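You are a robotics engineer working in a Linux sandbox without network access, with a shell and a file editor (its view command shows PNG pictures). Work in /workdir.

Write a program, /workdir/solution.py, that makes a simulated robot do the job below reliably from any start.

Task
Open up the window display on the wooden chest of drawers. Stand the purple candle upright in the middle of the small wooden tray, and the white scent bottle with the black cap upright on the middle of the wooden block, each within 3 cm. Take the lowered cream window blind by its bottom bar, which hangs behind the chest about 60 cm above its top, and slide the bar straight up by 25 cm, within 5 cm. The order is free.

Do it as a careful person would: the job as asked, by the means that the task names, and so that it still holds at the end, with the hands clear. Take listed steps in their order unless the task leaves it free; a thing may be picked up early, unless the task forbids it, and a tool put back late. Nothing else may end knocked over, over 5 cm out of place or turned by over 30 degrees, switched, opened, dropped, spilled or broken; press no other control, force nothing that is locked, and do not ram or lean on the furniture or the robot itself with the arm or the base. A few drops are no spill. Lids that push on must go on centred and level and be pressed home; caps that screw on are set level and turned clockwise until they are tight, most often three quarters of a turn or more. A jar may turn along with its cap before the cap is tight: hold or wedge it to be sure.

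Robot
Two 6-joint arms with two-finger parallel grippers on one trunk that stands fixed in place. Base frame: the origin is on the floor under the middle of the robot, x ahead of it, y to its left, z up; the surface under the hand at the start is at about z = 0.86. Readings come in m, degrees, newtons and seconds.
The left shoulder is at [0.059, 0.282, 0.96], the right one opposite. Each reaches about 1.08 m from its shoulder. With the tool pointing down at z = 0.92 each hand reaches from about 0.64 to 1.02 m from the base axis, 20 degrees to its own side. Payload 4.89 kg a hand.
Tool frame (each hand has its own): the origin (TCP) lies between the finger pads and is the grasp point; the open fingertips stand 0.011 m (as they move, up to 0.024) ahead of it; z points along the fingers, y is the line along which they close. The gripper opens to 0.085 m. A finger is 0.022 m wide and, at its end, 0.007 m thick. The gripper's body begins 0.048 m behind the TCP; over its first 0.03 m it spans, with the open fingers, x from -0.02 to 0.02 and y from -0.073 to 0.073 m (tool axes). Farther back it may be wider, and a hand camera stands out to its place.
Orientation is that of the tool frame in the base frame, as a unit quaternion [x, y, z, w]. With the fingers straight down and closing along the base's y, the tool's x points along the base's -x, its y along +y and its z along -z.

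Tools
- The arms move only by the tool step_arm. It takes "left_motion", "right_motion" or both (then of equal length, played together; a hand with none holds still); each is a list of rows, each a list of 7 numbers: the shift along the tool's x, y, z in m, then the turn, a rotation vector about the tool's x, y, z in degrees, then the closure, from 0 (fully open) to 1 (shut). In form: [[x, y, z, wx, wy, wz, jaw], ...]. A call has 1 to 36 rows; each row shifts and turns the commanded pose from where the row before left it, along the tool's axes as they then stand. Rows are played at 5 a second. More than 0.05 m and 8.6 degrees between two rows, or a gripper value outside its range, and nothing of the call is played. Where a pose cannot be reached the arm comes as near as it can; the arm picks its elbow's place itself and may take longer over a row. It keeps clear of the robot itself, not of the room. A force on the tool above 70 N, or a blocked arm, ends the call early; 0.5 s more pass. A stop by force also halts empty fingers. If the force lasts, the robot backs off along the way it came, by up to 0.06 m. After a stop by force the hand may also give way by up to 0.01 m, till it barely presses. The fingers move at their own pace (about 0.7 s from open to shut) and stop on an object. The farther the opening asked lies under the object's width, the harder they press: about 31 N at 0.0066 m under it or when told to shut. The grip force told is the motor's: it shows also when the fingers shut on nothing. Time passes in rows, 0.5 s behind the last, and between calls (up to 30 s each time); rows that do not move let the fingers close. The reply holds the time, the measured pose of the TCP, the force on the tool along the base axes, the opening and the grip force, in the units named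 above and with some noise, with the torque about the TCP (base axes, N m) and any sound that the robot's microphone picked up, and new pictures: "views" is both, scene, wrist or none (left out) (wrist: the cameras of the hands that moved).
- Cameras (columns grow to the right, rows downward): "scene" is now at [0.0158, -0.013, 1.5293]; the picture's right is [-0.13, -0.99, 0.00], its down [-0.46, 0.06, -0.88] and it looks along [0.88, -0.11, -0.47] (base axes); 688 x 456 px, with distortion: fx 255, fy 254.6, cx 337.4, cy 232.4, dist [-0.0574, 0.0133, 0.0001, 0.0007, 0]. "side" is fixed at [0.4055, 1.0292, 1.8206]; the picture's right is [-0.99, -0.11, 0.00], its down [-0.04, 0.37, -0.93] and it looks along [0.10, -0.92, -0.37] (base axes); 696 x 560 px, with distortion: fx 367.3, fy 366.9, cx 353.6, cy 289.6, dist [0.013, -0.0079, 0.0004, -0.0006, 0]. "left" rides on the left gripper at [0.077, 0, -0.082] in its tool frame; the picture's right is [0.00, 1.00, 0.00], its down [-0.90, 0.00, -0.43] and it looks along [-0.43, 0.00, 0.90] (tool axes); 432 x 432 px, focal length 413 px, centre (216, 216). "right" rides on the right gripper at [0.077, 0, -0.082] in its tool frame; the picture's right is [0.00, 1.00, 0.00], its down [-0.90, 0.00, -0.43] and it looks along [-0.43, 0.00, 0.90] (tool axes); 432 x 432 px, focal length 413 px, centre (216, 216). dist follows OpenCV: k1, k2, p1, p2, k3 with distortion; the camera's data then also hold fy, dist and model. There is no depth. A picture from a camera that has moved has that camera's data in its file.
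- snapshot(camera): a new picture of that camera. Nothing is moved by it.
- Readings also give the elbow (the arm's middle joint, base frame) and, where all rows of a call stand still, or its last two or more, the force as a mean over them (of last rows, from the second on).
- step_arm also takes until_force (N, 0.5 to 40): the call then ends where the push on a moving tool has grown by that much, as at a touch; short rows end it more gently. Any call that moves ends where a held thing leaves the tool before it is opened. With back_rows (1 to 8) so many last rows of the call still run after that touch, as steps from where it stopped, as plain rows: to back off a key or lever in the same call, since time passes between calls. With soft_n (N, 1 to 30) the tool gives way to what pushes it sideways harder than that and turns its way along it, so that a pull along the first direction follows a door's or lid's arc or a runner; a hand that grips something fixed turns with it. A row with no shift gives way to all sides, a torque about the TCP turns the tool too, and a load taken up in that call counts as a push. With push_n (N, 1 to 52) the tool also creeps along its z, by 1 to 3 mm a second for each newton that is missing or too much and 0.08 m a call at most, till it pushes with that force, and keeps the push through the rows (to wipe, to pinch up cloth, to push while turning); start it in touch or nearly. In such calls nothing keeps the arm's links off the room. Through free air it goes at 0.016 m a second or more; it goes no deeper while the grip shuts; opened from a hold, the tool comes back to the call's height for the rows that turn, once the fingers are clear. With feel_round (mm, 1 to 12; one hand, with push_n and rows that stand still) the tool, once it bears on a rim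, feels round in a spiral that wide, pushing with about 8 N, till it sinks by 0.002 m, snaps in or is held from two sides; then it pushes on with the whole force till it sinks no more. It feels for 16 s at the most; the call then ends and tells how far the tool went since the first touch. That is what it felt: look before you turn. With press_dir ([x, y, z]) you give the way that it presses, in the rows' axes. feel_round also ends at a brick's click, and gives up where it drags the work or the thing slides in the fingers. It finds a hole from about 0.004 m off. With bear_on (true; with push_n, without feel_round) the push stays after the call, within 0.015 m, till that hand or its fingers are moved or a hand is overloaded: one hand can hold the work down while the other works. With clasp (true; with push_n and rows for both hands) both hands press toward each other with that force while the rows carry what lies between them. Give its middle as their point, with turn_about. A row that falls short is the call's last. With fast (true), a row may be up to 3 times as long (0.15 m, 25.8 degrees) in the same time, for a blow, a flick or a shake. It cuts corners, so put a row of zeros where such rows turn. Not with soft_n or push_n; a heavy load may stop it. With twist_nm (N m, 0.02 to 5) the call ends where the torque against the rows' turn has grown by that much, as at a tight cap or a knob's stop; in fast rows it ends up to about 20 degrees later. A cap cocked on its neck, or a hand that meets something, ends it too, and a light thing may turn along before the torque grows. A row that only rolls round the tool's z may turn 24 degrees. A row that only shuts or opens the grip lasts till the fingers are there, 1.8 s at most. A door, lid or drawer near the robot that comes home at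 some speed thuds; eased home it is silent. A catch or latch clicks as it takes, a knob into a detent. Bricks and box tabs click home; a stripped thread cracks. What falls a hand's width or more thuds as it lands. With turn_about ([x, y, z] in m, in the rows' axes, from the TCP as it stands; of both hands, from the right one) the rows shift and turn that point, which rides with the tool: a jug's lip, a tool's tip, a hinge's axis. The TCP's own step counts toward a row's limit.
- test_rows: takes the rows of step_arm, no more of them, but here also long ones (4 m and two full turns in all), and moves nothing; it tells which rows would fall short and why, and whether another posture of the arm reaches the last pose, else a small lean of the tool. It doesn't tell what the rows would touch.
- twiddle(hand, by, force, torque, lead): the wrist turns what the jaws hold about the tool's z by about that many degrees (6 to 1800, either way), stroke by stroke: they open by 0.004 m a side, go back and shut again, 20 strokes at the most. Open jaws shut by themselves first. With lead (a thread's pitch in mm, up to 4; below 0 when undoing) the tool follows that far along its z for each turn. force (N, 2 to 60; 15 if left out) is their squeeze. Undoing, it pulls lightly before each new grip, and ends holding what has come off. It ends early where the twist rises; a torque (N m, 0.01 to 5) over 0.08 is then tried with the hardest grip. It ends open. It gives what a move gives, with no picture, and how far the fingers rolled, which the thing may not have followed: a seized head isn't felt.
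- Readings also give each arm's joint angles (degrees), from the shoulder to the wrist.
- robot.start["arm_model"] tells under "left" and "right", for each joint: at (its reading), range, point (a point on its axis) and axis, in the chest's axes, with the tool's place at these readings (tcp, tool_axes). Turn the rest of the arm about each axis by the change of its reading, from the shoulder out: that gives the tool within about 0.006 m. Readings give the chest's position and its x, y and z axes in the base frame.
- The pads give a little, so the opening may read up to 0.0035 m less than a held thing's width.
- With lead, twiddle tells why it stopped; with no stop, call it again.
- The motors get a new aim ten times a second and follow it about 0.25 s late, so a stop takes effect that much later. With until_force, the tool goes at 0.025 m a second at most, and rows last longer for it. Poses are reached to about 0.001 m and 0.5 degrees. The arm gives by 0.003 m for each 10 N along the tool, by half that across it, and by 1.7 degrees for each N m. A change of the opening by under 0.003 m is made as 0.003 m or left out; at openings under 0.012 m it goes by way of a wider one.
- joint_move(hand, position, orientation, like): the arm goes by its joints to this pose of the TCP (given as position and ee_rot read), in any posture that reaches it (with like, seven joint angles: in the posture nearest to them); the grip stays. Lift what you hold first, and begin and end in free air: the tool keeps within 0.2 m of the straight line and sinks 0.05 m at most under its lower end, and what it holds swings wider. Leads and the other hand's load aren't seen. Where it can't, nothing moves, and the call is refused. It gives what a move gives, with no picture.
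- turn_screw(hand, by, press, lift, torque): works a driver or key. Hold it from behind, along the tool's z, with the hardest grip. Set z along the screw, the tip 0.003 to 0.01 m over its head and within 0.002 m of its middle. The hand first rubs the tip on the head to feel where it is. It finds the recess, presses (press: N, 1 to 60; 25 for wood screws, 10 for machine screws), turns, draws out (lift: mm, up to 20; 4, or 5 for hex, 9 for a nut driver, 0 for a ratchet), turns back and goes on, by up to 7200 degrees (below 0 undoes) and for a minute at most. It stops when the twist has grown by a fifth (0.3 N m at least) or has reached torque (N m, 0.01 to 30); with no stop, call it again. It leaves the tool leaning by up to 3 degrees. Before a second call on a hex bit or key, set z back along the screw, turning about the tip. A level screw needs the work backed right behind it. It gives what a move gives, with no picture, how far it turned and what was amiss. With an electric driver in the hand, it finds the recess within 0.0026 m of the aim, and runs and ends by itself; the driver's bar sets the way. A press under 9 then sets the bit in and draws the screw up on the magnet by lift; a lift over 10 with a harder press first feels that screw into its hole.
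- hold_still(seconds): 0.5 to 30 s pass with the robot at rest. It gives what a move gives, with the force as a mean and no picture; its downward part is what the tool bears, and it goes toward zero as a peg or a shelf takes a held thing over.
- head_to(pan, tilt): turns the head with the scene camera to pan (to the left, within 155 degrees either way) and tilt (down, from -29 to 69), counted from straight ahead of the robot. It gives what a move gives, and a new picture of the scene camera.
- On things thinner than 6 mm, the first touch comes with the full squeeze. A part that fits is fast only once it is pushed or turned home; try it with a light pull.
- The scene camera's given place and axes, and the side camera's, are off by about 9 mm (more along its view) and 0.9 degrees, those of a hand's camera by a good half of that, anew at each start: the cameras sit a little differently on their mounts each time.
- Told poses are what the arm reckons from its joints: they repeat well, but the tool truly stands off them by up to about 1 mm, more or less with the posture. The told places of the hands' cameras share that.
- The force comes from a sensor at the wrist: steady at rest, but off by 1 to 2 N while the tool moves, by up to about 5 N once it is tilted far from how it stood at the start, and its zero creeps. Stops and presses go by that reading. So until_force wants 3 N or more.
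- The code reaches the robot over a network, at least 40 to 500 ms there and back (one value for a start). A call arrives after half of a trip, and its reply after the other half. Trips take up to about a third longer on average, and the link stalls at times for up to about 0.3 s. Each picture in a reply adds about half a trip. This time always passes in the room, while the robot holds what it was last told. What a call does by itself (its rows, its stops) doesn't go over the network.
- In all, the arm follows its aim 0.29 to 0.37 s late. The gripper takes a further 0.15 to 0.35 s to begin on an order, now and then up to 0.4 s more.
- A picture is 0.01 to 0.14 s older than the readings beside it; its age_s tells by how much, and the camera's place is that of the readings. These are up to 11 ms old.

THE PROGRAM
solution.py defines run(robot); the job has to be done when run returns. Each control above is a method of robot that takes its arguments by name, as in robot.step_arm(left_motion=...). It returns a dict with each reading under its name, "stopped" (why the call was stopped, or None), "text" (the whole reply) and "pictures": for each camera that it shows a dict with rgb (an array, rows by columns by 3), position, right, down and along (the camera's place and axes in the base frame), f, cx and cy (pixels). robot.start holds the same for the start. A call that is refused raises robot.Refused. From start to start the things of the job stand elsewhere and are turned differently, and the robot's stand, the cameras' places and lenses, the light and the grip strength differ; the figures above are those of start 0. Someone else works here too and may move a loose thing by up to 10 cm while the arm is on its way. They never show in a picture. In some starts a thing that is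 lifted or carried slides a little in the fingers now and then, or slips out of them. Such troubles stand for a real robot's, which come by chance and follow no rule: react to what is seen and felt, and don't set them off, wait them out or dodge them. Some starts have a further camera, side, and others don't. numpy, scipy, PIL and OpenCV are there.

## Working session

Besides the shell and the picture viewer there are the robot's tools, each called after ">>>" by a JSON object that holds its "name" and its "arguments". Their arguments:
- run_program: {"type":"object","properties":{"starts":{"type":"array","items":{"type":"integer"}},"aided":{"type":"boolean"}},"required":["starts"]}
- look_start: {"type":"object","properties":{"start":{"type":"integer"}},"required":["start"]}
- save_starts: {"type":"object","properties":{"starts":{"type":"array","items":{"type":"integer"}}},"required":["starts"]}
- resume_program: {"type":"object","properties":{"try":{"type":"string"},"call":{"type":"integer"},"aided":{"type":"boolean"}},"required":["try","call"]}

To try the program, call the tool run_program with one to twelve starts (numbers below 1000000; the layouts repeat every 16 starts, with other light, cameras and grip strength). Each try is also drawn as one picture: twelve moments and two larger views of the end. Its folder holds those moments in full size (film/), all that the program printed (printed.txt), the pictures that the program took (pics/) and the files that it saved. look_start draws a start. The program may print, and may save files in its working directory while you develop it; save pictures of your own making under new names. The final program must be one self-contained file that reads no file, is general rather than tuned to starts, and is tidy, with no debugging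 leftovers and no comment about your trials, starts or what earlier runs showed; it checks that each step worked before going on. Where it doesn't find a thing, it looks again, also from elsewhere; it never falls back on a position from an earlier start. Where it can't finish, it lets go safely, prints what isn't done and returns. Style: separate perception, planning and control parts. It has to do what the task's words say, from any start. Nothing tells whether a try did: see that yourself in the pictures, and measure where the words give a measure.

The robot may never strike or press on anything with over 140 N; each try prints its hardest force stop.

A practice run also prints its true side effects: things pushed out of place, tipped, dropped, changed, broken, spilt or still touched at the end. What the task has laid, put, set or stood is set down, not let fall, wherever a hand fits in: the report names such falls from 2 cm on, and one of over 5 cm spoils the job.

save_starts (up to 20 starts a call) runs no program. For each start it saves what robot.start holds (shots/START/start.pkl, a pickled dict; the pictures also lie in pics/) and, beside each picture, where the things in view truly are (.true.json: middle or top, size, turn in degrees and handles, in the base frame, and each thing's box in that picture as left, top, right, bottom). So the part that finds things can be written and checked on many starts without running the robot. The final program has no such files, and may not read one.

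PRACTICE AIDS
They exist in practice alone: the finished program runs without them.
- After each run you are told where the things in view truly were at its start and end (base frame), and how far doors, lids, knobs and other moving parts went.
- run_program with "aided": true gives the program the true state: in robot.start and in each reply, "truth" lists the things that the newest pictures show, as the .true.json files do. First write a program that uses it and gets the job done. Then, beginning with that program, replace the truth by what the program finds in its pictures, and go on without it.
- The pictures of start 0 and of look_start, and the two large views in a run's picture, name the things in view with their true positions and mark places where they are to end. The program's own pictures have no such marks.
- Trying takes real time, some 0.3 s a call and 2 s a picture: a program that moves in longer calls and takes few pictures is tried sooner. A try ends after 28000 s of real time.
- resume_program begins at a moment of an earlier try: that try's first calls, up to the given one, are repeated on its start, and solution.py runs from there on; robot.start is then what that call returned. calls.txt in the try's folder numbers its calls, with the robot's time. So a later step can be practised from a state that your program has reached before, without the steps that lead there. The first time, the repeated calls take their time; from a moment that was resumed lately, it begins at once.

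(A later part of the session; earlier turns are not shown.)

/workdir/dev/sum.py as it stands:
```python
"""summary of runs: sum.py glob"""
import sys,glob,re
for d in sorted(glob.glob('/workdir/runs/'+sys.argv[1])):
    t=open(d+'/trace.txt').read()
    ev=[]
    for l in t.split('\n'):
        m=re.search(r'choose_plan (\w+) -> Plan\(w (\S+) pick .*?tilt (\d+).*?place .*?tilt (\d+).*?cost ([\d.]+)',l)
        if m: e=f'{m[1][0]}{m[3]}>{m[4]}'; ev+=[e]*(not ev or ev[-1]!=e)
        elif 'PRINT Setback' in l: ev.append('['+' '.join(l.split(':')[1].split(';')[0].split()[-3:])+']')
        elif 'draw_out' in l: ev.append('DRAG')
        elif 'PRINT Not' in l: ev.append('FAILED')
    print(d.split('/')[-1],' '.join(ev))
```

```bash
cd /workdir; python3 dev/sum.py '016*'; wc -l dev/src/*.py; cat dev/src/00_head.py dev/src/10_shapes.py
```

```text
016_start68 c180>180 [injected drop] c180>180 b180>180
016_start71 c180>180 [injected drop] c180>180 [candle slipped out] b180>180 c180>180
016_start73 c180>180 [injected drop] c180>180 b180>180 [bottle slipped out] b165>105 [bottle slipped out] [at the bottle] DRAG [at the bottle] DRAG [at the bottle] DRAG [at the bottle] DRAG [at the bottle] DRAG [at the bottle] DRAG b165>105
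016_start75 c180>180 [injected drop] c180>180 [candle slipped out] b180>180 c180>180
   76 dev/src/00_head.py
  215 dev/src/10_shapes.py
  417 dev/src/20_perception.py
  268 dev/src/30_planning.py
  116 dev/src/40_control.py
  407 dev/src/50_job.py
 1499 total
"""Opens up the window display: raises the blind, stands the scent bottle on
the wooden block and the candle in the tray.

Perception fits models of the things to the hand camera's pictures, planning
picks grips and ways on a height map of the chest, and control moves the left
arm. Lengths are in metres and in the base frame unless said otherwise.
"""
import copy
from dataclasses import dataclass, replace

import cv2
import numpy as np
from scipy.optimize import least_squares
from scipy.sparse import coo_matrix
from scipy.sparse.csgraph import dijkstra
from scipy.spatial import cKDTree
from scipy.spatial.transform import Rotation

TOP_Z = 0.86            # the chest's top
CHEST_DEPTH = 0.43      # from the top's front edge to the window
BAR_ABOVE_TOP = 0.60    # about where the lowered bar hangs
BLIND_RISE = 0.25
AREA = ((0.20, 0.86), (-0.22, 0.64))    # x and y ranges searched for the things

UP = np.array([0.0, 0.0, 1.0])
TOOL_DOWN = np.diag([-1.0, 1.0, -1.0])
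CAMERA_IN_TOOL = np.array([0.077, 0.0, -0.081])
MAX_OPENING = 0.085


def turn(axis, degrees):
    """Rotation matrix (or one for each angle) about 'x', 'y' or 'z'."""
    vectors = np.multiply.outer(np.radians(degrees), np.eye(3)["xyz".index(axis)])
    return Rotation.from_rotvec(vectors).as_matrix()


def unit(v):
    return v / np.linalg.norm(v, axis=-1, keepdims=True)


def ramp(x, zero, one):
    """Goes from 0 at x = zero to 1 at x = one, and stays between them."""
    return np.clip((x - zero) / (one - zero), 0.0, 1.0)


def box_corners(xs, ys, zs):
    return np.array([[x, y, z] for x in xs for y in ys for z in zs])


@dataclass
class Pose:
    pos: np.ndarray
    rot: np.ndarray

    def apply(self, points):
        return np.asarray(points) @ self.rot.T + self.pos

    def shifted(self, by):
        return Pose(self.pos + by, self.rot)

    def inverse(self):
        return Pose(-self.pos @ self.rot, self.rot.T)

    def __matmul__(self, other):
        return Pose(self.apply(other.pos), self.rot @ other.rot)

    @property
    def tilt(self):
        """Degrees between the own z axis and the vertical."""
        return np.degrees(np.arccos(np.clip(self.rot[2, 2], -1.0, 1.0)))

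    @property
    def yaw(self):
        return np.degrees(np.arctan2(self.rot[1, 0], self.rot[0, 0]))


# ---------------------------------------------------------------------------
# Models of the things and of the chest
# ---------------------------------------------------------------------------

COLOURS = ("black", "white", "pale", "gold", "purple", "mauve", "wax", "orange", "amber", "shade", "wood")
SHARP, ROUNDED, HOLLOW = range(3)


def circle(radius, n=20):
    """Points on a circle and their outward normals."""
    angles = np.arange(n) * 2 * np.pi / n
    normals = np.c_[np.cos(angles), np.sin(angles), np.zeros(n)]
    return radius * normals, normals


def rectangle(half_x, half_y, n=6, span=0.8):
    """Points on the sides of a rectangle and their outward normals."""
    normals = np.repeat(circle(1.0, 4)[1].round(), n, axis=0)
    along = np.tile(np.linspace(-span, span, n), 4)[:, None] * np.cross(UP, normals)
    return (normals + along) * [half_x, half_y, 0.0], normals


class Shape:
    """A thing's edges, coloured spots and solid parts, about the middle of its foot.

    A sharp edge shows when either face beside it is turned to the camera, a
    rounded one when just one is, and a hollow one when both are.
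    """

    def __init__(self, name, height, width, symmetry, marks, mouth=0.0):
        self.name, self.height, self.width = name, height, width
        self.symmetry = symmetry    # least turn, in degrees, after which it looks the same
        self.marks = [COLOURS.index(colour) for colour in marks]    # colours that it is known by
        self.mouth = mouth          # radius of the opening in its top
        self.edges = np.zeros((0, 13))
        self.spots = np.zeros((0, 7))
        self.solids = []

    def add_edges(self, points, tangents, face_a, face_b, kind):
        columns = np.broadcast_arrays(points, tangents, face_a, face_b)
        self.edges = np.vstack([self.edges, np.c_[np.hstack(columns), np.full(len(points), kind)]])

    def add_rim(self, outline, z, level_face, side=1.0, kind=SHARP):
        points, normals = outline
        self.add_edges(points + z * UP, np.cross(UP, normals), level_face, side * normals, kind)

    def add_posts(self, outline, heights, spread, kind):
        """Upright edges whose two faces lie `spread` degrees beside the normal."""
        points, normals = outline
        for z in heights:
            self.add_edges(points + z * UP, UP, normals @ turn("z", spread),
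                           normals @ turn("z", -spread), kind)

    def add_spots(self, colour, outline, heights, facing=None, side=1.0):
        points, normals = outline
        normals = side * normals if facing is None else np.broadcast_to(facing, points.shape)
        for z in heights:
            rows = np.c_[points + z * UP, normals, np.full(len(points), COLOURS.index(colour))]
            self.spots = np.vstack([self.spots, rows])

    def add_solid(self, points, foot, top):
        self.solids.append(np.vstack([points + foot * UP, points + top * UP]))

    def middle(self, pose):
        return pose.apply(UP * self.height / 2)

    def place(self, pose):
        """The point under its middle at the height of its lowest point."""
        return np.r_[self.middle(pose)[:2], pose.apply(np.vstack(self.solids))[:, 2].min()]

    def positions(self, places, rotations):
        """Where its foot is when it rests at these places, turned in these ways."""
        positions = places - rotations[..., 2] * self.height / 2
        lowest = (rotations[..., 2, :] @ np.vstack(self.solids).T).min(-1)
        positions[..., 2] = np.maximum(places[..., 2], TOP_Z) - lowest
        return positions

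    def exposed(self, points, eyes):
        """For each eye and point, in its own frame: whether the mouth's wall leaves the point in sight."""
        sunk = (np.hypot(*points[:, :2].T) < self.mouth) & (points[:, 2] > self.height / 2)
        exposed = np.ones((len(eyes), len(points)), bool)
        rays = eyes[:, None] - points[sunk]
        at_rim = points[sunk] + rays * (self.height - points[sunk, 2:]) / np.maximum(rays[..., 2:], 1e-3)
        exposed[:, sunk] = np.hypot(at_rim[..., 0], at_rim[..., 1]) < self.mouth
        return exposed


def corners(half_x, half_y):
    points = box_corners((-half_x, half_x), (-half_y, half_y), (0.0,))
    return points, unit(np.sign(points))


def make_candle():
    shape = Shape("candle", height=0.085, width=0.076, symmetry=0, marks=("purple", "wax", "mauve"), mouth=0.035)
    wall = circle(0.038)
    shape.add_rim(wall, 0.085, UP)
    shape.add_rim(circle(0.035), 0.085, UP, side=-1.0)
    shape.add_rim(circle(0.0345), 0.073, UP, side=-1.0, kind=HOLLOW)
    shape.add_rim(wall, 0.003, -UP)
    shape.add_posts(wall, (0.015, 0.035, 0.055, 0.075), 9.0, ROUNDED)
    for radius in (0.012, 0.025):
        shape.add_spots("wax", circle(radius, 10), (0.073,), UP)
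    shape.add_spots("purple", circle(0.0365, 14), (0.085,), UP)
    shape.add_spots("purple", circle(0.038, 12), (0.009, 0.016, 0.07, 0.078))
    shape.add_spots("mauve", circle(0.022, 12), (0.0,), -UP)
    shape.add_solid(wall[0], 0.0, 0.085)
    return shape


def make_bottle():
    shape = Shape("bottle", height=0.13, width=0.055, symmetry=90, marks=("black",))
    body, cap = rectangle(0.027, 0.027, 5, 0.7), circle(0.0135, 14)
    shape.add_rim(body, 0.086, UP)
    shape.add_rim(body, 0.002, -UP)
    shape.add_posts(corners(0.0255, 0.0255), np.linspace(0.01, 0.078, 6), 45.0, ROUNDED)
    shape.add_rim(cap, 0.1295, UP)
    shape.add_posts(cap, (0.098, 0.112, 0.124), 180 / 14, ROUNDED)
    shape.add_spots("white", rectangle(0.022, 0.022, 4, 0.85), (0.088,), UP)
    shape.add_spots("pale", rectangle(0.0275, 0.0275, 2, 0.6), (0.015, 0.045, 0.072))
    shape.add_spots("pale", rectangle(0.018, 0.018, 2), (0.0,), -UP)
    shape.add_spots("black", circle(0.008, 6), (0.13,), UP)
    shape.add_spots("black", circle(0.0135, 8), (0.114, 0.124))
    shape.add_spots("gold", circle(0.013, 8), (0.1,))
    shape.add_solid(corners(0.0275, 0.0275)[0], 0.0, 0.088)
    shape.add_solid(cap[0], 0.088, 0.13)
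    return shape


def make_block():
    shape = Shape("block", height=0.09, width=0.12, symmetry=180, marks=("orange",))
    shape.add_rim(rectangle(0.064, 0.059, 8, 0.85), 0.09, UP)
    shape.add_rim(rectangle(0.065, 0.06, 8, 0.85), 0.0, -UP)
    shape.add_posts(corners(0.064, 0.059), (0.015, 0.035, 0.055, 0.075), 45.0, ROUNDED)
    shape.add_spots("orange", rectangle(0.052, 0.047, 4), (0.09,), UP)
    shape.add_spots("amber", rectangle(0.065, 0.06, 3, 0.7), (0.025, 0.065))
    shape.add_solid(corners(0.065, 0.06)[0], 0.0, 0.09)
    return shape


def make_tray():
    shape = Shape("tray", height=0.025, width=0.14, symmetry=180, marks=("wood",))
    shape.add_rim(rectangle(0.1, 0.07, 8), 0.024, UP)
    shape.add_rim(rectangle(0.096, 0.066, 8), 0.023, UP, side=-1.0)
    shape.add_spots("shade", rectangle(0.095, 0.065, 6), (0.016,), side=-1.0)
    shape.add_spots("wood", rectangle(0.07, 0.045, 3), (0.004,), UP)
    shape.add_solid(corners(0.1, 0.07)[0], 0.0, 0.004)
    for side in (-1, 1):
        shape.add_solid(corners(0.002, 0.07)[0] + [side * 0.098, 0.0, 0.0], 0.0, 0.025)
        shape.add_solid(corners(0.1, 0.002)[0] + [0.0, side * 0.068, 0.0], 0.0, 0.025)
    return shape


CANDLE, BOTTLE, BLOCK, TRAY = make_candle(), make_bottle(), make_block(), make_tray()
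STAND_OF = {BOTTLE: BLOCK, CANDLE: TRAY}
SEAT_HEIGHT = {BLOCK: 0.09, TRAY: 0.004}
CUSHION_SEAM, CUSHION_TOP = 0.06, 0.12      # heights of a cushion's edge and middle

# The blind's bar, from the middle of its bow handle's rod.
BAR_FRONT, BAR_BACK, BAR_TOP, BAR_BOTTOM = 0.024, 0.038, 0.0155, -0.009
HANDLE_LENGTH, HANDLE_THICKNESS = 0.057, 0.008
WINDOW_BEHIND_HANDLE = 0.07


def finger_solids(opening):
    """Corners of the fingers and their knuckles in the tool frame."""
    half, tip = opening / 2, 0.024 - 0.013 * (opening / MAX_OPENING) ** 3
    return [box_corners((-0.013, 0.013), (side * (half - 0.001), side * (half + width)), zs)
            for side in (-1, 1)
            for width, zs in ((0.009, (tip + 0.001, -0.03)), (0.026, (tip - 0.015, -0.05)))]


def solids_of(poses):
    return [pose.apply(solid) for shape, pose in poses.items() for solid in shape.solids]


class Terrain:
    """A height map of the chest's top with the things, the cushions and the window."""

    CELL = 0.004
    ORIGIN = np.array([-0.2, -0.5])

    def __init__(self, poses, x_range, between_cushions):
        self.x_range, self.y_range = x_range, between_cushions
        self.xs, self.ys = np.meshgrid(self.ORIGIN[0] + self.CELL * np.arange(320),
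                                       self.ORIGIN[1] + self.CELL * np.arange(380))
        inside = np.maximum(self.y_range[0] - self.ys, self.ys - self.y_range[1])
        heights = np.where(inside > 0, np.minimum(CUSHION_SEAM + 0.8 * inside, CUSHION_TOP), 0.0)
        heights[self.xs > x_range[1]] = 2.0
        for solid in solids_of(poses):
            footprint = np.zeros(heights.shape, np.uint8)
            cv2.fillConvexPoly(footprint, cv2.convexHull(self.cells(solid)), 1)
            heights = np.maximum(heights, footprint * (solid[:, 2].max() - TOP_Z))
        self._grown = {0.0: heights.astype(np.float32)}

    def cells(self, points):
        cells = np.round((points[..., :2] - self.ORIGIN) / self.CELL)
        return np.clip(cells, 0, np.array(self.xs.shape[::-1]) - 1).astype(np.int32)

    def z_at(self, points, radius=0.0):
        """The z of the highest surface within a radius around each point."""
        if radius not in self._grown:
            size = 2 * round(radius / self.CELL) + 1
            disc = cv2.getStructuringElement(cv2.MORPH_ELLIPSE, (size, size))
            self._grown[radius] = cv2.dilate(self._grown[0.0], disc)
        cells = self.cells(points)
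        return TOP_Z + self._grown[radius][cells[..., 1], cells[..., 0]]

    def free_spot(self, near):
        """A point on the bare top with much room around it, not far from `near`."""
        bare = (self._grown[0.0] == 0) & (self.xs > self.x_range[0])
        room = self.CELL * cv2.distanceTransform(bare.astype(np.uint8), cv2.DIST_L2, 5)
        best = np.argmax(np.minimum(room, 0.12) - 0.1 * np.hypot(self.xs - near[0], self.ys - near[1]))
        return np.array([self.xs.flat[best], self.ys.flat[best], TOP_Z])
```

```bash
cd /workdir; cat dev/src/50_job.py
```

```text
# ---------------------------------------------------------------------------
# The job
# ---------------------------------------------------------------------------

TOOL_AT_BLIND = turn("y", -75.0) @ TOOL_DOWN                        # the camera looks nearly level
TOOL_ON_HANDLE = turn("x", 90.0) @ turn("y", -90.0) @ TOOL_DOWN     # the fingers close upright
HANDLE_OPENING = 0.045
CENTRED = 0.018         # a thing seen this near its stand's middle is left there
ATTEMPTS = 12


class Setback(Exception):
    """A step didn't work."""


class NoRoom(Setback):
    """The hand can't get at a thing."""


class Blind:
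    """Finds the blind's handle and slides the bar up by it."""

    def __init__(self, hand, eye):
        self.hand, self.eye = hand, eye
        self.watch_x = hand.tool.pos[0] - 0.04
        self.handle = None      # as last seen
        self.raised = False

    def look_for_handle(self, y, z):
        """Looks at the bar from two heights, and from other places if need be."""
        for dy, dz in ((0.0, 0.0), (-0.15, -0.06), (0.15, 0.06), (-0.3, 0.0), (0.0, -0.15)):
            views = []
            for height in (0.05, -0.1):
                self.hand.move(Pose(np.array([self.watch_x, y + dy, z + dz + height]), TOOL_AT_BLIND))
                self.eye.calibrate()
                views.append(self.eye.look())
            handle = find_bar(views)
            if handle is not None:
                self.handle = handle
                return
        raise Setback("the blind's bar isn't to be seen")

    def slide_to(self, goal_z):
        hand = self.hand
        grip = backed_off(Pose(self.handle, TOOL_ON_HANDLE), 0.006)
        hand.move(backed_off(grip, 0.1))
        hand.open(HANDLE_OPENING)
        hand.move(backed_off(grip, 0.04))
        if hand.move(grip, until_force=8.0):
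            if hand.grip(HANDLE_THICKNESS):
                hand.move(hand.tool.shifted(UP * (goal_z - self.handle[2])), step=0.012)
            hand.open(HANDLE_OPENING)
        hand.move(backed_off(hand.tool, 0.1))
        hand.open()

    def lift(self):
        self.look_for_handle(self.hand.tool.pos[1], TOP_Z + BAR_ABOVE_TOP)
        goal_z = self.handle[2] + BLIND_RISE
        for _ in range(ATTEMPTS):
            self.slide_to(goal_z)
            self.look_for_handle(self.handle[1], self.hand.tool.pos[2])
            if abs(self.handle[2] - goal_z) < 0.025:
                self.raised = True
                return
        raise Setback("the blind's bar doesn't come to its height")


class Display:
    """What is known of the things on the chest, and the looks that tell it."""

    def __init__(self, hand, eye, body, handle):
        self.hand, self.eye, self.body = hand, eye, body
        window_x = None if handle is None else handle[0] + WINDOW_BEHIND_HANDLE
        self.x_range = AREA[0] if window_x is None else (window_x - CHEST_DEPTH, window_x)
        self.cushions = None
        self.poses = {}         # the things as last seen
        self.upset = set()      # things that fell, or may have

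    def terrain(self, *without):
        others = {shape: pose for shape, pose in self.poses.items() if shape not in without}
        return Terrain(others, self.x_range, self.cushions or AREA[1])

    def seat(self, shape):
        stand = STAND_OF[shape]
        return self.poses[stand].pos + SEAT_HEIGHT[stand] * UP

    def miss(self, shape):
        """How far the thing stands off its stand's middle; infinite unless it is upright on it."""
        if shape not in self.poses or STAND_OF[shape] not in self.poses:
            return np.inf
        offset = self.poses[shape].pos - self.seat(shape)
        return np.hypot(*offset[:2]) if self.poses[shape].tilt < UPRIGHT and abs(offset[2]) < 0.015 else np.inf

    def travel(self, tool):
        """Takes the empty hand to a pose, over everything on the chest."""
        there = at_travel_height(tool, self.body)
        if not self.hand.move(at_travel_height(self.hand.tool, self.body), there):
            # A leaning hand can meet its own arm as it turns; one that points down can't.
            self.hand.move(pointing_down(at_travel_height(self.hand.tool, self.body)), pointing_down(there), there)

    def view_from(self, tool):
        x = np.clip(tool.pos[0], self.x_range[0] - 0.03, self.x_range[1] - 0.14)
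        self.travel(Pose(np.r_[x, tool.pos[1:]], tool.rot))
        return self.eye.look()

    def hiding(self, views, *shapes):
        solids = solids_of({shape: self.poses[shape] for shape in shapes if shape in self.poses})
        return [view.without(solids) for view in views]

    def note(self, shape, pose):
        self.poses.pop(shape, None)
        if pose is not None:
            self.poses[shape] = pose

    def find_things(self, views):
        area = self.x_range, AREA[1]
        self.poses = {}
        self.note(BLOCK, find_stand(BLOCK, views, area))
        for shape in (CANDLE, BOTTLE):
            self.note(shape, find_loose(shape, self.hiding(views, CANDLE), area, self.terrain(CANDLE)))
        self.note(BLOCK, find_stand(BLOCK, self.hiding(views, CANDLE, BOTTLE), area))
        self.note(TRAY, find_stand(TRAY, self.hiding(views, CANDLE, BOTTLE, BLOCK), area))

    def survey(self):
        """Finds the things from high up; adds views from elsewhere while one is missing."""
        x, z = self.x_range[0] + 0.02, TOP_Z + 0.49
        views = []
        for places in (((x, 0.32), (x, 0.08)), ((x + 0.15, 0.08), (x + 0.15, 0.32)),
                       ((x, 0.52), (x - 0.05, 0.2), (x, -0.1))):
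            views += [self.view_from(Pose(np.array([*place, z]), TOOL_DOWN)) for place in places]
            self.eye.learn_wood(views)
            self.find_things(views)
            if len(self.poses) == 4:
                break
        if self.poses and self.cushions is None:
            middle = np.mean([pose.pos[1] for pose in self.poses.values()])
            self.cushions = find_cushions(self.hiding(views, *self.poses),
                                          (self.x_range[0] + 0.05, self.x_range[1] - 0.1), middle)
        for shape in STAND_OF:
            if shape in self.poses and (shape in self.upset or self.poses[shape].tilt > UPRIGHT):
                self.study(shape)

    def study(self, shape):
        """Looks from all round at how a thing stands or lies."""
        self.upset.add(shape)
        middle = shape.middle(self.poses[shape])
        views = [self.view_from(looking_at(middle, yaw, 0.24)) for yaw in (100.0, 35.0, -35.0, -100.0)]
        solids = solids_of({other: pose for other, pose in self.poses.items() if other is not shape})
        solids += [box_corners(around(middle, 0.2)[0], (edge, edge + outward), (TOP_Z + CUSHION_SEAM,))
                   for edge, outward in zip(self.cushions, (-0.3, 0.3))]
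        views = [view.without(view.before(middle, solids)) for view in views]
        pose = find_loose(shape, views, around(middle, 0.05), self.terrain(CANDLE, BOTTLE), CONFIRMED)
        if pose is not None:
            self.poses[shape] = pose

    def follow(self, shape, view):
        """Finds the thing anew in a close view; returns how far it had moved."""
        last = self.poses[shape]
        pose = find_again(shape, self.hiding([view], *set(STAND_OF) - {shape}), last)
        if pose is None:
            raise Setback(f"the {shape.name} isn't where it was")
        self.poses[shape] = pose
        return np.linalg.norm(shape.middle(pose) - shape.middle(last))


class Arranger:
    """Stands the candle and the bottle on their stands."""

    def __init__(self, display):
        self.display = display
        self.hand, self.eye, self.body = display.hand, display.eye, display.body
        self.setbacks = {shape: [] for shape in STAND_OF}       # how the hand was turned at each
        self.tray_home = None       # where the tray stood before the first setback

    def plans(self, shape, terrain):
        goals = standing_on(self.display.seat(shape))
        return plan_moves(shape, self.display.poses[shape], goals, terrain, self.body)

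    def pick_one(self, shape, plans, terrain):
        """The best plan that the arm can follow; a way of taking that went wrong is tried later."""
        plans = sorted(plans, key=lambda plan: plan.cost + 0.01 * sum(
            degrees_between(plan.pick.rot, rot) < 8 for rot in self.setbacks[shape]))
        for plan in plans[:6] + plans[6::5]:
            standoff = backed_off(plan.pick, STANDOFF)
            way, _ = plan_carry(shape, plan.grip, plan.pick, plan.place, terrain, self.body)
            if self.hand.reaches(at_travel_height(standoff, self.body), standoff, plan.pick,
                                 *way[::len(way) // 8 + 1], plan.place):
                return plan
        return None

    def choose_plan(self, shape):
        pose, terrain = self.display.poses[shape], self.display.terrain(shape)
        plan = self.pick_one(shape, self.plans(shape, terrain), terrain)
        if plan is None and pose.tilt > 25:
            plans = plan_laying(shape, pose, self.display.seat(shape), terrain, self.body)
            plan = self.pick_one(shape, plans, terrain)
        if plan is None:
            raise NoRoom(f"the hand has no room at the {shape.name}")
        return plan

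    def hindrance(self, shape):
        """By how much the other loose thing makes it harder to move this one now."""
        costs = []
        for terrain in (self.display.terrain(shape), self.display.terrain(*STAND_OF)):
            plans = self.plans(shape, terrain)
            if not plans:
                return np.inf
            plan = plans[0]
            costs.append(50 * plan.cost + plan_carry(shape, plan.grip, plan.pick, plan.place, terrain, self.body)[1])
        return costs[0] - costs[1] + 0.05 * (shape is BOTTLE)

    def approach(self, shape):
        """Brings the open hand right before the thing, following it if it is moved."""
        display, hand = self.display, self.hand
        moved = np.inf
        for _ in range(ATTEMPTS):
            plan = self.choose_plan(shape)
            standoff = backed_off(plan.pick, STANDOFF)
            if moved > 0.015 or degrees_between(standoff.rot, hand.tool.rot) > 20:
                display.travel(standoff)
                hand.open(plan.grip.opening)
                if display.poses[shape].tilt < UPRIGHT and display.follow(shape, self.eye.look()) > 0.015:
                    continue
            if not hand.move(standoff, step=CARRY_STEP):
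                raise Setback(f"the hand was stopped on its way to the {shape.name}")
            moved = display.follow(shape, self.eye.look())
            if moved < 0.004:
                return plan
        raise Setback(f"the {shape.name} doesn't stay put")

    def take(self, shape):
        """Grips the thing; returns the plan by which it is held."""
        hand = self.hand
        plan = self.approach(shape)
        pose = self.display.poses[shape]
        picks = [pose @ grip.tool for grip in grips_for(shape, pose) if grip.width == plan.grip.width]
        pick = min(picks, key=lambda pick: degrees_between(pick.rot, plan.pick.rot))
        hand.open(plan.grip.opening)
        hand.move(backed_off(pick, STANDOFF - 0.01), step=CARRY_STEP)
        if not hand.move(pick, until_force=6.0):
            raise Setback(f"the fingers met something beside the {shape.name}")
        if not hand.grip(plan.grip.width):
            raise Setback(f"the fingers didn't close on the {shape.name}")
        return plan

    def check_hold(self, shape, grip):
        if not self.hand.holds(grip.width):
            raise Setback(f"the {shape.name} slipped out")

    def carry(self, shape, grip, place):
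        """Carries the held thing to just over the place; tells whether it came there."""
        way, _ = plan_carry(shape, grip, self.hand.tool, place, self.display.terrain(shape), self.body)
        arrived = self.hand.move(*way, place.shifted(CARRY_HEIGHT * UP), step=CARRY_STEP)
        self.check_hold(shape, grip)
        return arrived

    def stand_shift(self, shape, grip):
        """Looks past the held thing for how far its stand has been moved."""
        stand, poses = STAND_OF[shape], self.display.poses
        view = self.eye.look()
        self.check_hold(shape, grip)
        view = view.without(solids_of({shape: self.hand.tool @ grip.tool.inverse()}))
        pose = find_again(stand, [view], poses[stand])
        if pose is None or np.linalg.norm(pose.pos - poses[stand].pos) < 0.022:
            return np.zeros(3)
        shift, poses[stand] = pose.pos - poses[stand].pos, pose
        return shift

    def lower(self, shape, grip, place):
        """Lowers the held thing; tells whether it is borne at about the height that was planned."""
        hand = self.hand
        borne = hand.touch_down(hand.tool.pos[2] - place.pos[2] + 0.012)
        self.check_hold(shape, grip)
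        if borne and hand.tool.pos[2] > place.pos[2] + 0.004:
            # Higher than planned: the thing slid in the fingers, or the stop was a jolt.
            borne = hand.touch_down(hand.tool.pos[2] - place.pos[2] + 0.012)
            self.check_hold(shape, grip)
        return borne

    def let_go(self):
        self.hand.open(self.hand.opening + 0.024)
        self.hand.move(at_travel_height(self.hand.tool, self.body), step=CARRY_STEP)
        self.hand.open()

    def move(self, shape):
        """Takes the thing and sets it down: on its stand if that can be done in one go."""
        display, stand = self.display, STAND_OF[shape]
        display.follow(stand, display.view_from(looking_at(display.seat(shape), 0.0, 0.19)))
        plan = self.take(shape)
        taken, place = self.hand.tool, plan.place
        for _ in range(3):
            if not self.carry(shape, plan.grip, place):
                break
            upright = (place @ plan.grip.tool.inverse()).tilt < UPRIGHT
            shift = self.stand_shift(shape, plan.grip) if upright else np.zeros(3)
            if shift.any():
                place = place.shifted(shift)
            elif self.lower(shape, plan.grip, place):
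                self.let_go()
                return
            else:
                break
        self.carry(shape, plan.grip, taken)
        raise Setback(f"the {shape.name} didn't come to rest on the {stand.name}")

    def draw_out(self, shape):
        """Bears on a hemmed-in lying thing with the fingertips and slides it into the open."""
        display, hand = self.display, self.hand
        drag = plan_dragging(shape, display.poses[shape], display.terrain(shape), self.body)
        if drag is None:
            return
        tool, shift = drag
        display.travel(tool)
        hand.open(DRAG_OPENING)
        if hand.move(tool.shifted(0.03 * UP), step=CARRY_STEP, until_force=6.0) and hand.touch_down(0.045):
            hand.move(hand.tool.shifted(shift), step=FINE_STEP, push_n=12.0)
        hand.move(at_travel_height(hand.tool, self.body), step=CARRY_STEP)
        hand.open()

    def withdraw(self):
        """Sets down whatever the hand still holds, and takes the hand clear."""
        if self.hand.loaded:
            self.hand.touch_down(self.hand.tool.pos[2] - TOP_Z - 0.03)
        self.let_go()

    def stand_things(self):
        display = self.display
        tries = dict.fromkeys(STAND_OF, 0)
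        unsettled = set()       # things whose last move went wrong
        while True:
            display.survey()
            due = [shape for shape, stand in STAND_OF.items()
                   if shape in display.poses and stand in display.poses and tries[shape] < ATTEMPTS
                   and (shape in unsettled or display.miss(shape) > CENTRED)]
            if not due:
                return
            if len(due) > 1:
                due.sort(key=lambda shape: (tries[shape] // 2, self.hindrance(shape)))
            shape = due[0]
            tries[shape] += 1
            try:
                self.move(shape)
                unsettled.discard(shape)
            except Setback as setback:
                print(f"Setback: {setback}; looking again.")
                unsettled.add(shape)
                display.upset.add(shape)
                self.setbacks[shape].append(self.hand.tool.rot)
                self.tray_home = self.tray_home or display.poses.get(TRAY)
                self.withdraw()
                if isinstance(setback, NoRoom) and 45 < display.poses[shape].tilt < 135:
                    self.draw_out(shape)

    def tray_goal(self):
        """Where the tray belongs if a falling thing has pushed it well out of place, else None."""
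        pose, home = self.display.poses.get(TRAY), self.tray_home
        if pose is None or home is None:
            return None
        turned = (home.yaw - pose.yaw + 90) % 180 - 90
        in_place = np.linalg.norm(home.pos - pose.pos) < 0.033 and abs(turned) < 22
        return None if in_place else Pose(home.pos, turn("z", turned) @ pose.rot)

    def slide_tray(self, goal):
        display, hand = self.display, self.hand
        for plan in plan_moves(TRAY, display.poses[TRAY], [goal], display.terrain(TRAY), self.body)[:1]:
            display.travel(plan.pick)
            hand.open(plan.grip.opening)
            if (hand.move(backed_off(plan.pick, 0.04), step=CARRY_STEP)
                    and hand.move(plan.pick, until_force=6.0) and hand.grip(plan.grip.width)):
                hand.move(plan.place, until_force=15.0)
            self.let_go()

    def arrange(self):
        self.stand_things()
        for _ in range(3):
            if self.tray_goal() is not None:
                self.slide_tray(self.tray_goal())
                self.stand_things()


def run(robot):
    hand, body = Hand(robot), ArmBody(robot.start)
    eye = Eye(hand)
    blind = Blind(hand, eye)
    try:
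        park_right_hand(robot)
        blind.lift()
    except (Setback, robot.Refused) as trouble:
        print(f"The work on the blind ended early: {trouble}")
        hand.open()
    display = Display(hand, eye, body, blind.handle)
    arranger = Arranger(display)
    try:
        arranger.arrange()
    except robot.Refused as refusal:
        print(f"The robot refused a call: {refusal}")
        arranger.withdraw()
    undone = [f"the {shape.name} doesn't stand on the middle of the {stand.name}"
              for shape, stand in STAND_OF.items() if display.miss(shape) > 0.027]
    if not blind.raised:
        undone.append("the blind isn't at its height")
    if arranger.tray_goal() is not None:
        undone.append("the tray is out of place")
    if undone:
        print(f"Not done: {'; '.join(undone)}.")
    else:
        print("The blind is up, the candle stands in the tray and the bottle on the block.")
```

```bash
cd /workdir; cat dev/src/30_planning.py dev/src/40_control.py
```

```text
# ---------------------------------------------------------------------------
# Planning
# ---------------------------------------------------------------------------

# Grips from above: the TCP's height over the thing's foot, the width there, and the
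# degrees between the turns that fit. A later one serves where the first has no room.
TOP_GRIPS = {CANDLE: [(0.058, 0.076, 10)], BOTTLE: [(0.087, 0.055, 90), (0.119, 0.027, 15)]}
# Grips across a lying thing: the TCP's height along it, its way back from the axis, and
# the degrees between the hand and the thing's axis.
SLANTED_GRIPS = {CANDLE: [(0.066, 0.003, (25, 35, 45, 55, 65, 90)), (0.02, 0.003, (125, 140))],
                 BOTTLE: [(0.067, 0.009, (45, 55, 65, 75, 90)), (0.045, 0.022, (90,))]}
# Grips on the tray's long walls, near the corners.
TRAY_GRIPS, TRAY_WALL = box_corners((-0.07, 0.07), (-0.068, 0.068), (0.033,)), 0.004
DRAG_HEIGHT, DRAG_OPENING = 0.044, 0.03     # where along a lying thing the fingertips bear to drag it
STANDOFF = 0.09         # the last, straight part of the way to a grip
CARRY_HEIGHT = 0.02     # of a carried thing over the chest's top
PASSING_HEIGHT = 0.028  # and over what it passes, as it may slide down in the fingers
MARGINS = (0.024, 0.018, 0.012, 0.008, 0.004)
TRAVEL_Z = TOP_Z + BLOCK.height + BOTTLE.height + 0.04      # clear of everything on the chest


class ArmBody:
    """Points on the surface of the left hand and wrist, for any pose of the tool."""

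    def __init__(self, start):
        model = start["arm_model"]["left"]
        points, axes = np.array(model["point"]), np.array(model["axis"])
        self.base = points[0, :2] + start["chest position"][:2]
        self.hand_length = (points[5] - model["tcp"]) @ axes[6]
        self.wrist_length = (points[6] - points[5]) @ axes[5]
        self.wrist_offset = (points[0] - points[5]) @ axes[1]
        cube = np.delete(box_corners(*[(-1, 0, 1)] * 3), 13, axis=0)
        self.ball = 0.06 * unit(cube)
        camera = CAMERA_IN_TOOL + 0.022 * cube
        palm = box_corners((-0.02, 0.02), np.linspace(-0.073, 0.073, 7), (-0.048,))
        barrel = [circle(0.045, 10)[0] - z * UP for z in (0.078, 0.12, 0.16)]
        self.hand = np.vstack([camera, palm, *barrel])

    def strain(self, tool):
        """From 0 to 1: how near the arm is to folding against the trunk, or to its full stretch."""
        wrist = tool.apply(-self.hand_length * UP)
        reach = np.linalg.norm(wrist[:2] - self.base)
        return max(ramp(reach, 0.31, 0.23), ramp(wrist[0], 0.28, 0.2), ramp(reach, 0.72, 0.8))

    def points(self, tool, opening):
        wrist = tool.apply(-self.hand_length * UP)
        reach = wrist[:2] - self.base
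        pan = np.arctan2(reach[1], reach[0]) + np.arcsin(min(self.wrist_offset / np.hypot(*reach), 1.0))
        across = np.array([-np.sin(pan), np.cos(pan), 0.0])
        bend = wrist - self.wrist_length * unit(np.cross(tool.rot[:, 2], across))
        joints = np.array([wrist, bend, bend + 0.5 * self.wrist_offset * across,
                           bend + self.wrist_offset * across])
        return np.vstack([tool.apply(np.vstack([self.hand, *finger_solids(opening)])),
                          (joints[:, None] + self.ball).reshape(-1, 3)])


@dataclass
class Grip:
    tool: Pose          # in the thing's own frame
    width: float
    penalty: float

    @property
    def opening(self):
        return min(self.width + 0.024, MAX_OPENING)


@dataclass
class Plan:
    grip: Grip
    pick: Pose          # the tool where it takes the thing
    place: Pose         # the tool where it lets go
    cost: float


def backed_off(tool, by):
    return tool.shifted(-by * tool.rot[:, 2])


def wrist_turn(rot):
    """The tool's turn away from pointing down, as a rotation vector in degrees."""
    return Rotation.from_matrix(TOOL_DOWN.T @ rot).as_rotvec(degrees=True)


def degrees_between(rot_a, rot_b):
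    return np.linalg.norm(wrist_turn(rot_a) - wrist_turn(rot_b))


def blend(rot_a, rot_b, shares):
    """Orientations between two others, by a way that never winds the wrist up."""
    a, b = wrist_turn(rot_a), wrist_turn(rot_b)
    return TOOL_DOWN @ Rotation.from_rotvec(a + np.multiply.outer(shares, b - a), degrees=True).as_matrix()


def rise_needed(points, terrain, beside, above, above_top):
    """By how much the points must rise to keep these margins; negative if they have room."""
    z = terrain.z_at(points, beside)
    return (z + np.where(z > TOP_Z + 0.005, above, above_top) - points[..., 2]).max(-1)


def cost_at(tool, grip, terrain, body):
    """How cramped and awkward the straight way to a grip is; infinite where the hand doesn't fit."""
    awkward = np.linalg.norm(wrist_turn(tool.rot))
    if awkward > 165 or tool.tilt < 100:
        return np.inf
    points = np.vstack([body.points(backed_off(tool, by), grip.opening)
                        for by in np.linspace(0.0, STANDOFF, 4)]
                       + [tool.apply(finger_solids(opening)[i]) for i in (0, 2)
                          for opening in np.linspace(grip.width, grip.opening, 3)])
    for margin in MARGINS:
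        if rise_needed(points, terrain, margin, margin, 0.003) <= 0:
            return (1e-5 / margin ** 1.5 + 3e-5 * awkward + 2e-6 * (180 - tool.tilt) ** 2
                    + 0.04 * body.strain(backed_off(tool, STANDOFF)))
    return np.inf


def upper_side(shape, pose):
    """The turn about a fallen thing's axis that takes its x axis to the side that faces up.

    For one that stands on its head, that is the side toward the robot.
    """
    x, y, _ = (UP if pose.tilt < 155 else np.array([-1.0, 0.0, 0.0])) @ pose.rot
    degrees = np.degrees(np.arctan2(y, x))
    return turn("z", shape.symmetry * round(degrees / shape.symmetry) if shape.symmetry else degrees)


def grips_for(shape, pose):
    if shape is TRAY:
        return [Grip(Pose(point, rot @ TOOL_DOWN), TRAY_WALL, 0.0)
                for point in TRAY_GRIPS for rot in turn("z", (0, 180))]
    grips = []
    if pose.tilt < 50:
        for rank, (height, width, step) in enumerate(TOP_GRIPS[shape]):
            grips += [Grip(Pose(height * UP, rot @ TOOL_DOWN), width, 0.012 * rank)
                      for rot in turn("z", np.arange(0, 360, step))]
    if pose.tilt > 25:
        for rank, (height, back, slants) in enumerate(SLANTED_GRIPS[shape]):
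            grips += [Grip(backed_off(Pose(height * UP, rot @ TOOL_DOWN), back), shape.width, 0.012 * rank)
                      for slant in slants
                      for rot in upper_side(shape, pose) @ turn("y", slant) @ turn("z", (0, 180))]
    return grips


def standing_on(seat):
    return [Pose(seat, rot) for rot in turn("z", np.arange(0, 360, 10))]


def lying_on(spot, shape, pose):
    """The ways to lay a lying thing on a spot, with the same side up."""
    rots = turn("z", np.arange(0, 360, 30)) @ turn("y", -90.0) @ upper_side(shape, pose).T
    return [Pose(spot + UP * shape.width / 2 - rot[:, 2] * shape.height / 2, rot) for rot in rots]


def fitting_grips(shape, pose, terrain, body):
    """The grips for which the hand has room, each with its cost, the best first."""
    picks = [(grip.penalty + cost_at(pose @ grip.tool, grip, terrain, body), grip)
             for grip in grips_for(shape, pose)]
    return sorted((pick for pick in picks if pick[0] < np.inf), key=lambda pick: pick[0])


def plan_moves(shape, pose, goals, terrain, body):
    """Ways to take the thing and set it down in one of the goal poses, the best first."""
    plans = []
    for pick_cost, grip in fitting_grips(shape, pose, terrain, body)[:12]:
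        pick = pose @ grip.tool
        for place in [goal @ grip.tool for goal in goals]:
            cost = cost_at(place, grip, terrain, body) + 1.5e-5 * degrees_between(pick.rot, place.rot)
            plans.append(Plan(grip, pick, place, pick_cost + cost))
    return sorted((plan for plan in plans if plan.cost < np.inf), key=lambda plan: plan.cost)


def plan_laying(shape, pose, seat, terrain, body):
    """Ways to lay a lying thing down anew, so that it can then be taken and stood on the seat."""
    plans = []
    for goal in lying_on(terrain.free_spot(shape.middle(pose)), shape, pose):
        for sequel in plan_moves(shape, goal, standing_on(seat), terrain, body)[:1]:
            plans += [replace(plan, cost=plan.cost + sequel.cost)
                      for plan in plan_moves(shape, pose, [goal], terrain, body)]
    return sorted(plans, key=lambda plan: plan.cost)


def plan_dragging(shape, pose, terrain, body):
    """The tool's pose astride a hemmed-in lying thing, and the shift that draws it out; or None."""
    top = pose.apply(DRAG_HEIGHT * UP) + UP * shape.width / 2
    along = np.degrees(np.arctan2(pose.rot[1, 2], pose.rot[0, 2]))
    tool = Pose(top + 0.023 * UP, turn("z", (along + 90) % 180 - 90) @ TOOL_DOWN)
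    points = np.vstack([pose.apply(shape.edges[:, :3]), body.points(tool, DRAG_OPENING)])
    options = []
    for shift in np.vstack([circle(length, 16)[0] for length in (0.04, 0.06, 0.09, 0.12)]):
        swept = points + np.linspace(0.0, 1.0, 7)[:, None, None] * shift
        clashes = (terrain.z_at(swept) > np.maximum(swept[..., 2], TOP_Z) + 0.005).sum(1)
        if clashes.max() == clashes[0] and top[0] + shift[0] > terrain.x_range[0] + 0.07:
            options += [(cost + 0.1 * np.linalg.norm(shift) + 1e-3 * clashes[1:].sum(), shift)
                        for cost, _ in fitting_grips(shape, pose.shifted(shift), terrain, body)[:1]]
    return (tool, min(options, key=lambda option: option[0])[1]) if options else None


def cheapest_path(costs, first, last):
    """The cells of a grid that lead from one to another at the least cost, and that cost."""
    cells = np.argwhere(np.ones(costs.shape))
    links = cKDTree(cells).query_pairs(1.5, output_type="ndarray")
    weights = np.linalg.norm(cells[links[:, 0]] - cells[links[:, 1]], axis=1) * costs.ravel()[links].mean(1)
    first, last = (np.ravel_multi_index(cell, costs.shape) for cell in (first, last))
    totals, toward_last = dijkstra(coo_matrix((weights, links.T), shape=(costs.size, costs.size)),
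                                   directed=False, indices=last, return_predecessors=True)
    path = [first]
    while path[-1] != last:
        path.append(toward_last[path[-1]])
    return cells[path], totals[first]


def plan_carry(shape, grip, start, end, terrain, body, cell=0.0125):
    """Tool poses from over `start` to over `end`, and the way's cost.

    The thing goes round what stands between if it can, and no higher than it must,
    least of all near the chest's front edge.
    """
    outline = [rectangle(shape.width * size, shape.width * size, 3, 0.45)[0] for size in (0.2, 0.45)]
    held = grip.tool.inverse().apply(np.vstack(shape.solids + outline))

    def heights(tool, shifts=np.zeros((1, 1, 3))):
        """How high the tool must be, and the thing's foot then is, at shifts from a pose at z = 0."""
        thing, arm = tool.apply(held), body.points(tool, grip.width)
        z = np.maximum(rise_needed(thing + shifts, terrain, 0.018, PASSING_HEIGHT, CARRY_HEIGHT),
                       rise_needed(arm + shifts, terrain, 0.012, 0.012, 0.003))
        return z, z + thing[:, 2].min() - TOP_Z

    xs = np.arange(terrain.x_range[0] + 0.06, terrain.x_range[1], cell)
    ys = np.arange(*terrain.y_range, cell)
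    shares = np.linspace(0.0, 1.0, int(degrees_between(start.rot, end.rot) / 12) + 2)
    middle = (start.pos + end.pos) * [0.5, 0.5, 0.0]
    shifts = (box_corners(xs, ys, (0.0,)) - middle)[:, None]
    feet = np.array([heights(Pose(middle, rot), shifts)[1] for rot in blend(start.rot, end.rot, shares)])
    ends = [(k, np.argmin(abs(xs - tool.pos[0])), np.argmin(abs(ys - tool.pos[1])))
            for k, tool in ((0, start), (len(shares) - 1, end))]
    near_edge = ramp(xs - terrain.x_range[0], 0.2, 0.06)[:, None]
    risk = (feet.reshape(-1, len(xs), len(ys)) / 0.04) ** 2 * (1 + 2 * near_edge)
    cells, cost = cheapest_path(cell * (1 + risk), *ends)

    path = np.c_[shares[cells[:, 0]], xs[cells[:, 1]], ys[cells[:, 2]]]
    path = np.vstack([[0.0, *start.pos[:2]], path, [1.0, *end.pos[:2]]])
    for _ in range(3):
        path[1:-1] = (path[:-2] + 2 * path[1:-1] + path[2:]) / 4
    tools = [Pose(np.array([x, y, 0.0]), blend(start.rot, end.rot, share)) for share, x, y in path]
    zs = np.minimum([heights(tool)[0][0] for tool in tools], TRAVEL_Z + shape.height)
    zs[0], zs[-1] = max(zs[0], start.pos[2]), max(zs[-1], end.pos[2] + CARRY_HEIGHT)
    steps = np.arange(len(zs))
    zs = (zs - 0.03 * np.maximum(abs(steps[:, None] - steps) - 0.7, 0.0)).max(1)
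    return [tool.shifted(z * UP) for tool, z in zip(tools, zs)], cost


def pointing_down(tool):
    """The same pose with the hand's lean taken out."""
    swing = Rotation.align_vectors([-UP], [tool.rot[:, 2]])[0]
    return Pose(tool.pos, swing.as_matrix() @ tool.rot)


def at_travel_height(tool, body):
    """The same pose, raised until hand and wrist pass over everything on the chest."""
    return tool.shifted(UP * max(TRAVEL_Z - body.points(tool, MAX_OPENING)[:, 2].min(), 0.0))


def looking_at(point, yaw, back):
    """The tool pose, pointing down and turned by yaw, whose camera sees the point from so far back."""
    rot = turn("z", yaw) @ TOOL_DOWN
    return Pose(point + rot @ ([back, 0.0, -0.32] - CAMERA_IN_TOOL), rot)


# ---------------------------------------------------------------------------
# Control
# ---------------------------------------------------------------------------

FREE_STEP, CARRY_STEP, FINE_STEP = 0.04, 0.02, 0.004    # per row


def park_right_hand(robot):
    """Takes the right hand, which has no part in the job, out of the left one's way."""
    rot = Rotation.from_quat(robot.start["right_ee_rot"]).as_matrix()
    row = [*map(float, np.array([-0.08, -0.24, 0.04]) @ rot / 8), 0.0, 0.0, 0.0, 0.0]
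    robot.step_arm(right_motion=[row] * 8)


class Hand:
    """Moves the left hand along straight lines and keeps its latest readings."""

    def __init__(self, robot):
        self.robot = robot
        self.reply = robot.start
        self.closure = 0.0

    @property
    def tool(self):
        return Pose(np.array(self.reply["left_position"]),
                    Rotation.from_quat(self.reply["left_ee_rot"]).as_matrix())

    @property
    def opening(self):
        return self.reply["left_width"]

    @property
    def loaded(self):
        """Whether the fingers press on something between them."""
        return self.opening > 0.003 and self.reply["left_finger_force"] > 5.0

    def holds(self, width):
        """Whether the fingers press on a thing of this width, and on nothing beside it."""
        return self.loaded and -0.005 < self.opening - width < 0.0025

    def rows(self, poses, step, degrees=8.0):
        rows, here = [], self.tool
        for there in poses:
            way = there.pos - here.pos
            n = int(max(np.linalg.norm(way) / step, degrees_between(here.rot, there.rot) / degrees)) + 1
            for rot in blend(here.rot, there.rot, np.arange(1, n + 1) / n):
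                spin = Rotation.from_matrix(here.rot.T @ rot).as_rotvec(degrees=True)
                rows.append([*map(float, way @ here.rot / n), *map(float, spin), self.closure])
                here = Pose(here.pos + way / n, rot)
        return rows

    def play(self, rows, **options):
        for i in range(0, len(rows), 36):
            self.reply = self.robot.step_arm(left_motion=rows[i:i + 36], **options)
            if self.reply["stopped"]:
                return False
        return True

    def move(self, *poses, step=FREE_STEP, **options):
        """Goes through the poses; tells whether it came to the last without a stop."""
        return (self.play(self.rows(poses, step), **options)
                and np.linalg.norm(self.tool.pos - poses[-1].pos) < 0.015)

    def touch_down(self, depth):
        """Sinks slowly until the held thing is borne; tells whether that came within the depth."""
        rows = self.rows([self.tool.shifted(-depth * UP)], FINE_STEP)
        return not self.play(rows, until_force=4.0)

    def reaches(self, *poses):
        reply = self.robot.test_rows(left_motion=self.rows(poses, step=1.0, degrees=45.0))
        return "fall short" not in reply["text"]

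    def stay(self, **options):
        return self.play([[0.0] * 6 + [self.closure]], **options)

    def open(self, opening=MAX_OPENING):
        closure = float(max(1.0 - opening / MAX_OPENING, 0.0))
        if closure != self.closure:
            self.closure = closure
            self.stay()

    def grip(self, width):
        """Closes far enough under the width for the full force; tells whether that width is held."""
        self.open(max(width - 0.012, 0.0))
        return self.holds(width)


class Eye:
    """Takes pictures with the hand's camera and turns them into views."""

    def __init__(self, hand):
        self.hand = hand
        self.correction = None
        self.wood = None

    def look(self):
        self.hand.stay(views="wrist")
        tool = self.hand.tool
        view = View(dict(self.hand.reply["pictures"]["left"], position=tool.apply(CAMERA_IN_TOOL)),
                    self.correction)
        view.wood = self.wood
        return view.without([tool.apply(solid) for solid in finger_solids(self.hand.opening)])

    def calibrate(self):
        """To be called with the open hand in front of the blind."""
        if self.correction is None:
            self.correction = camera_correction(self.look(), self.hand.tool)

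    def learn_wood(self, views):
        """To be called with views of the whole top."""
        if self.wood is None:
            self.wood = np.mean([view.wood_colour() for view in views], axis=0)
        for view in views:
            view.wood = self.wood
```

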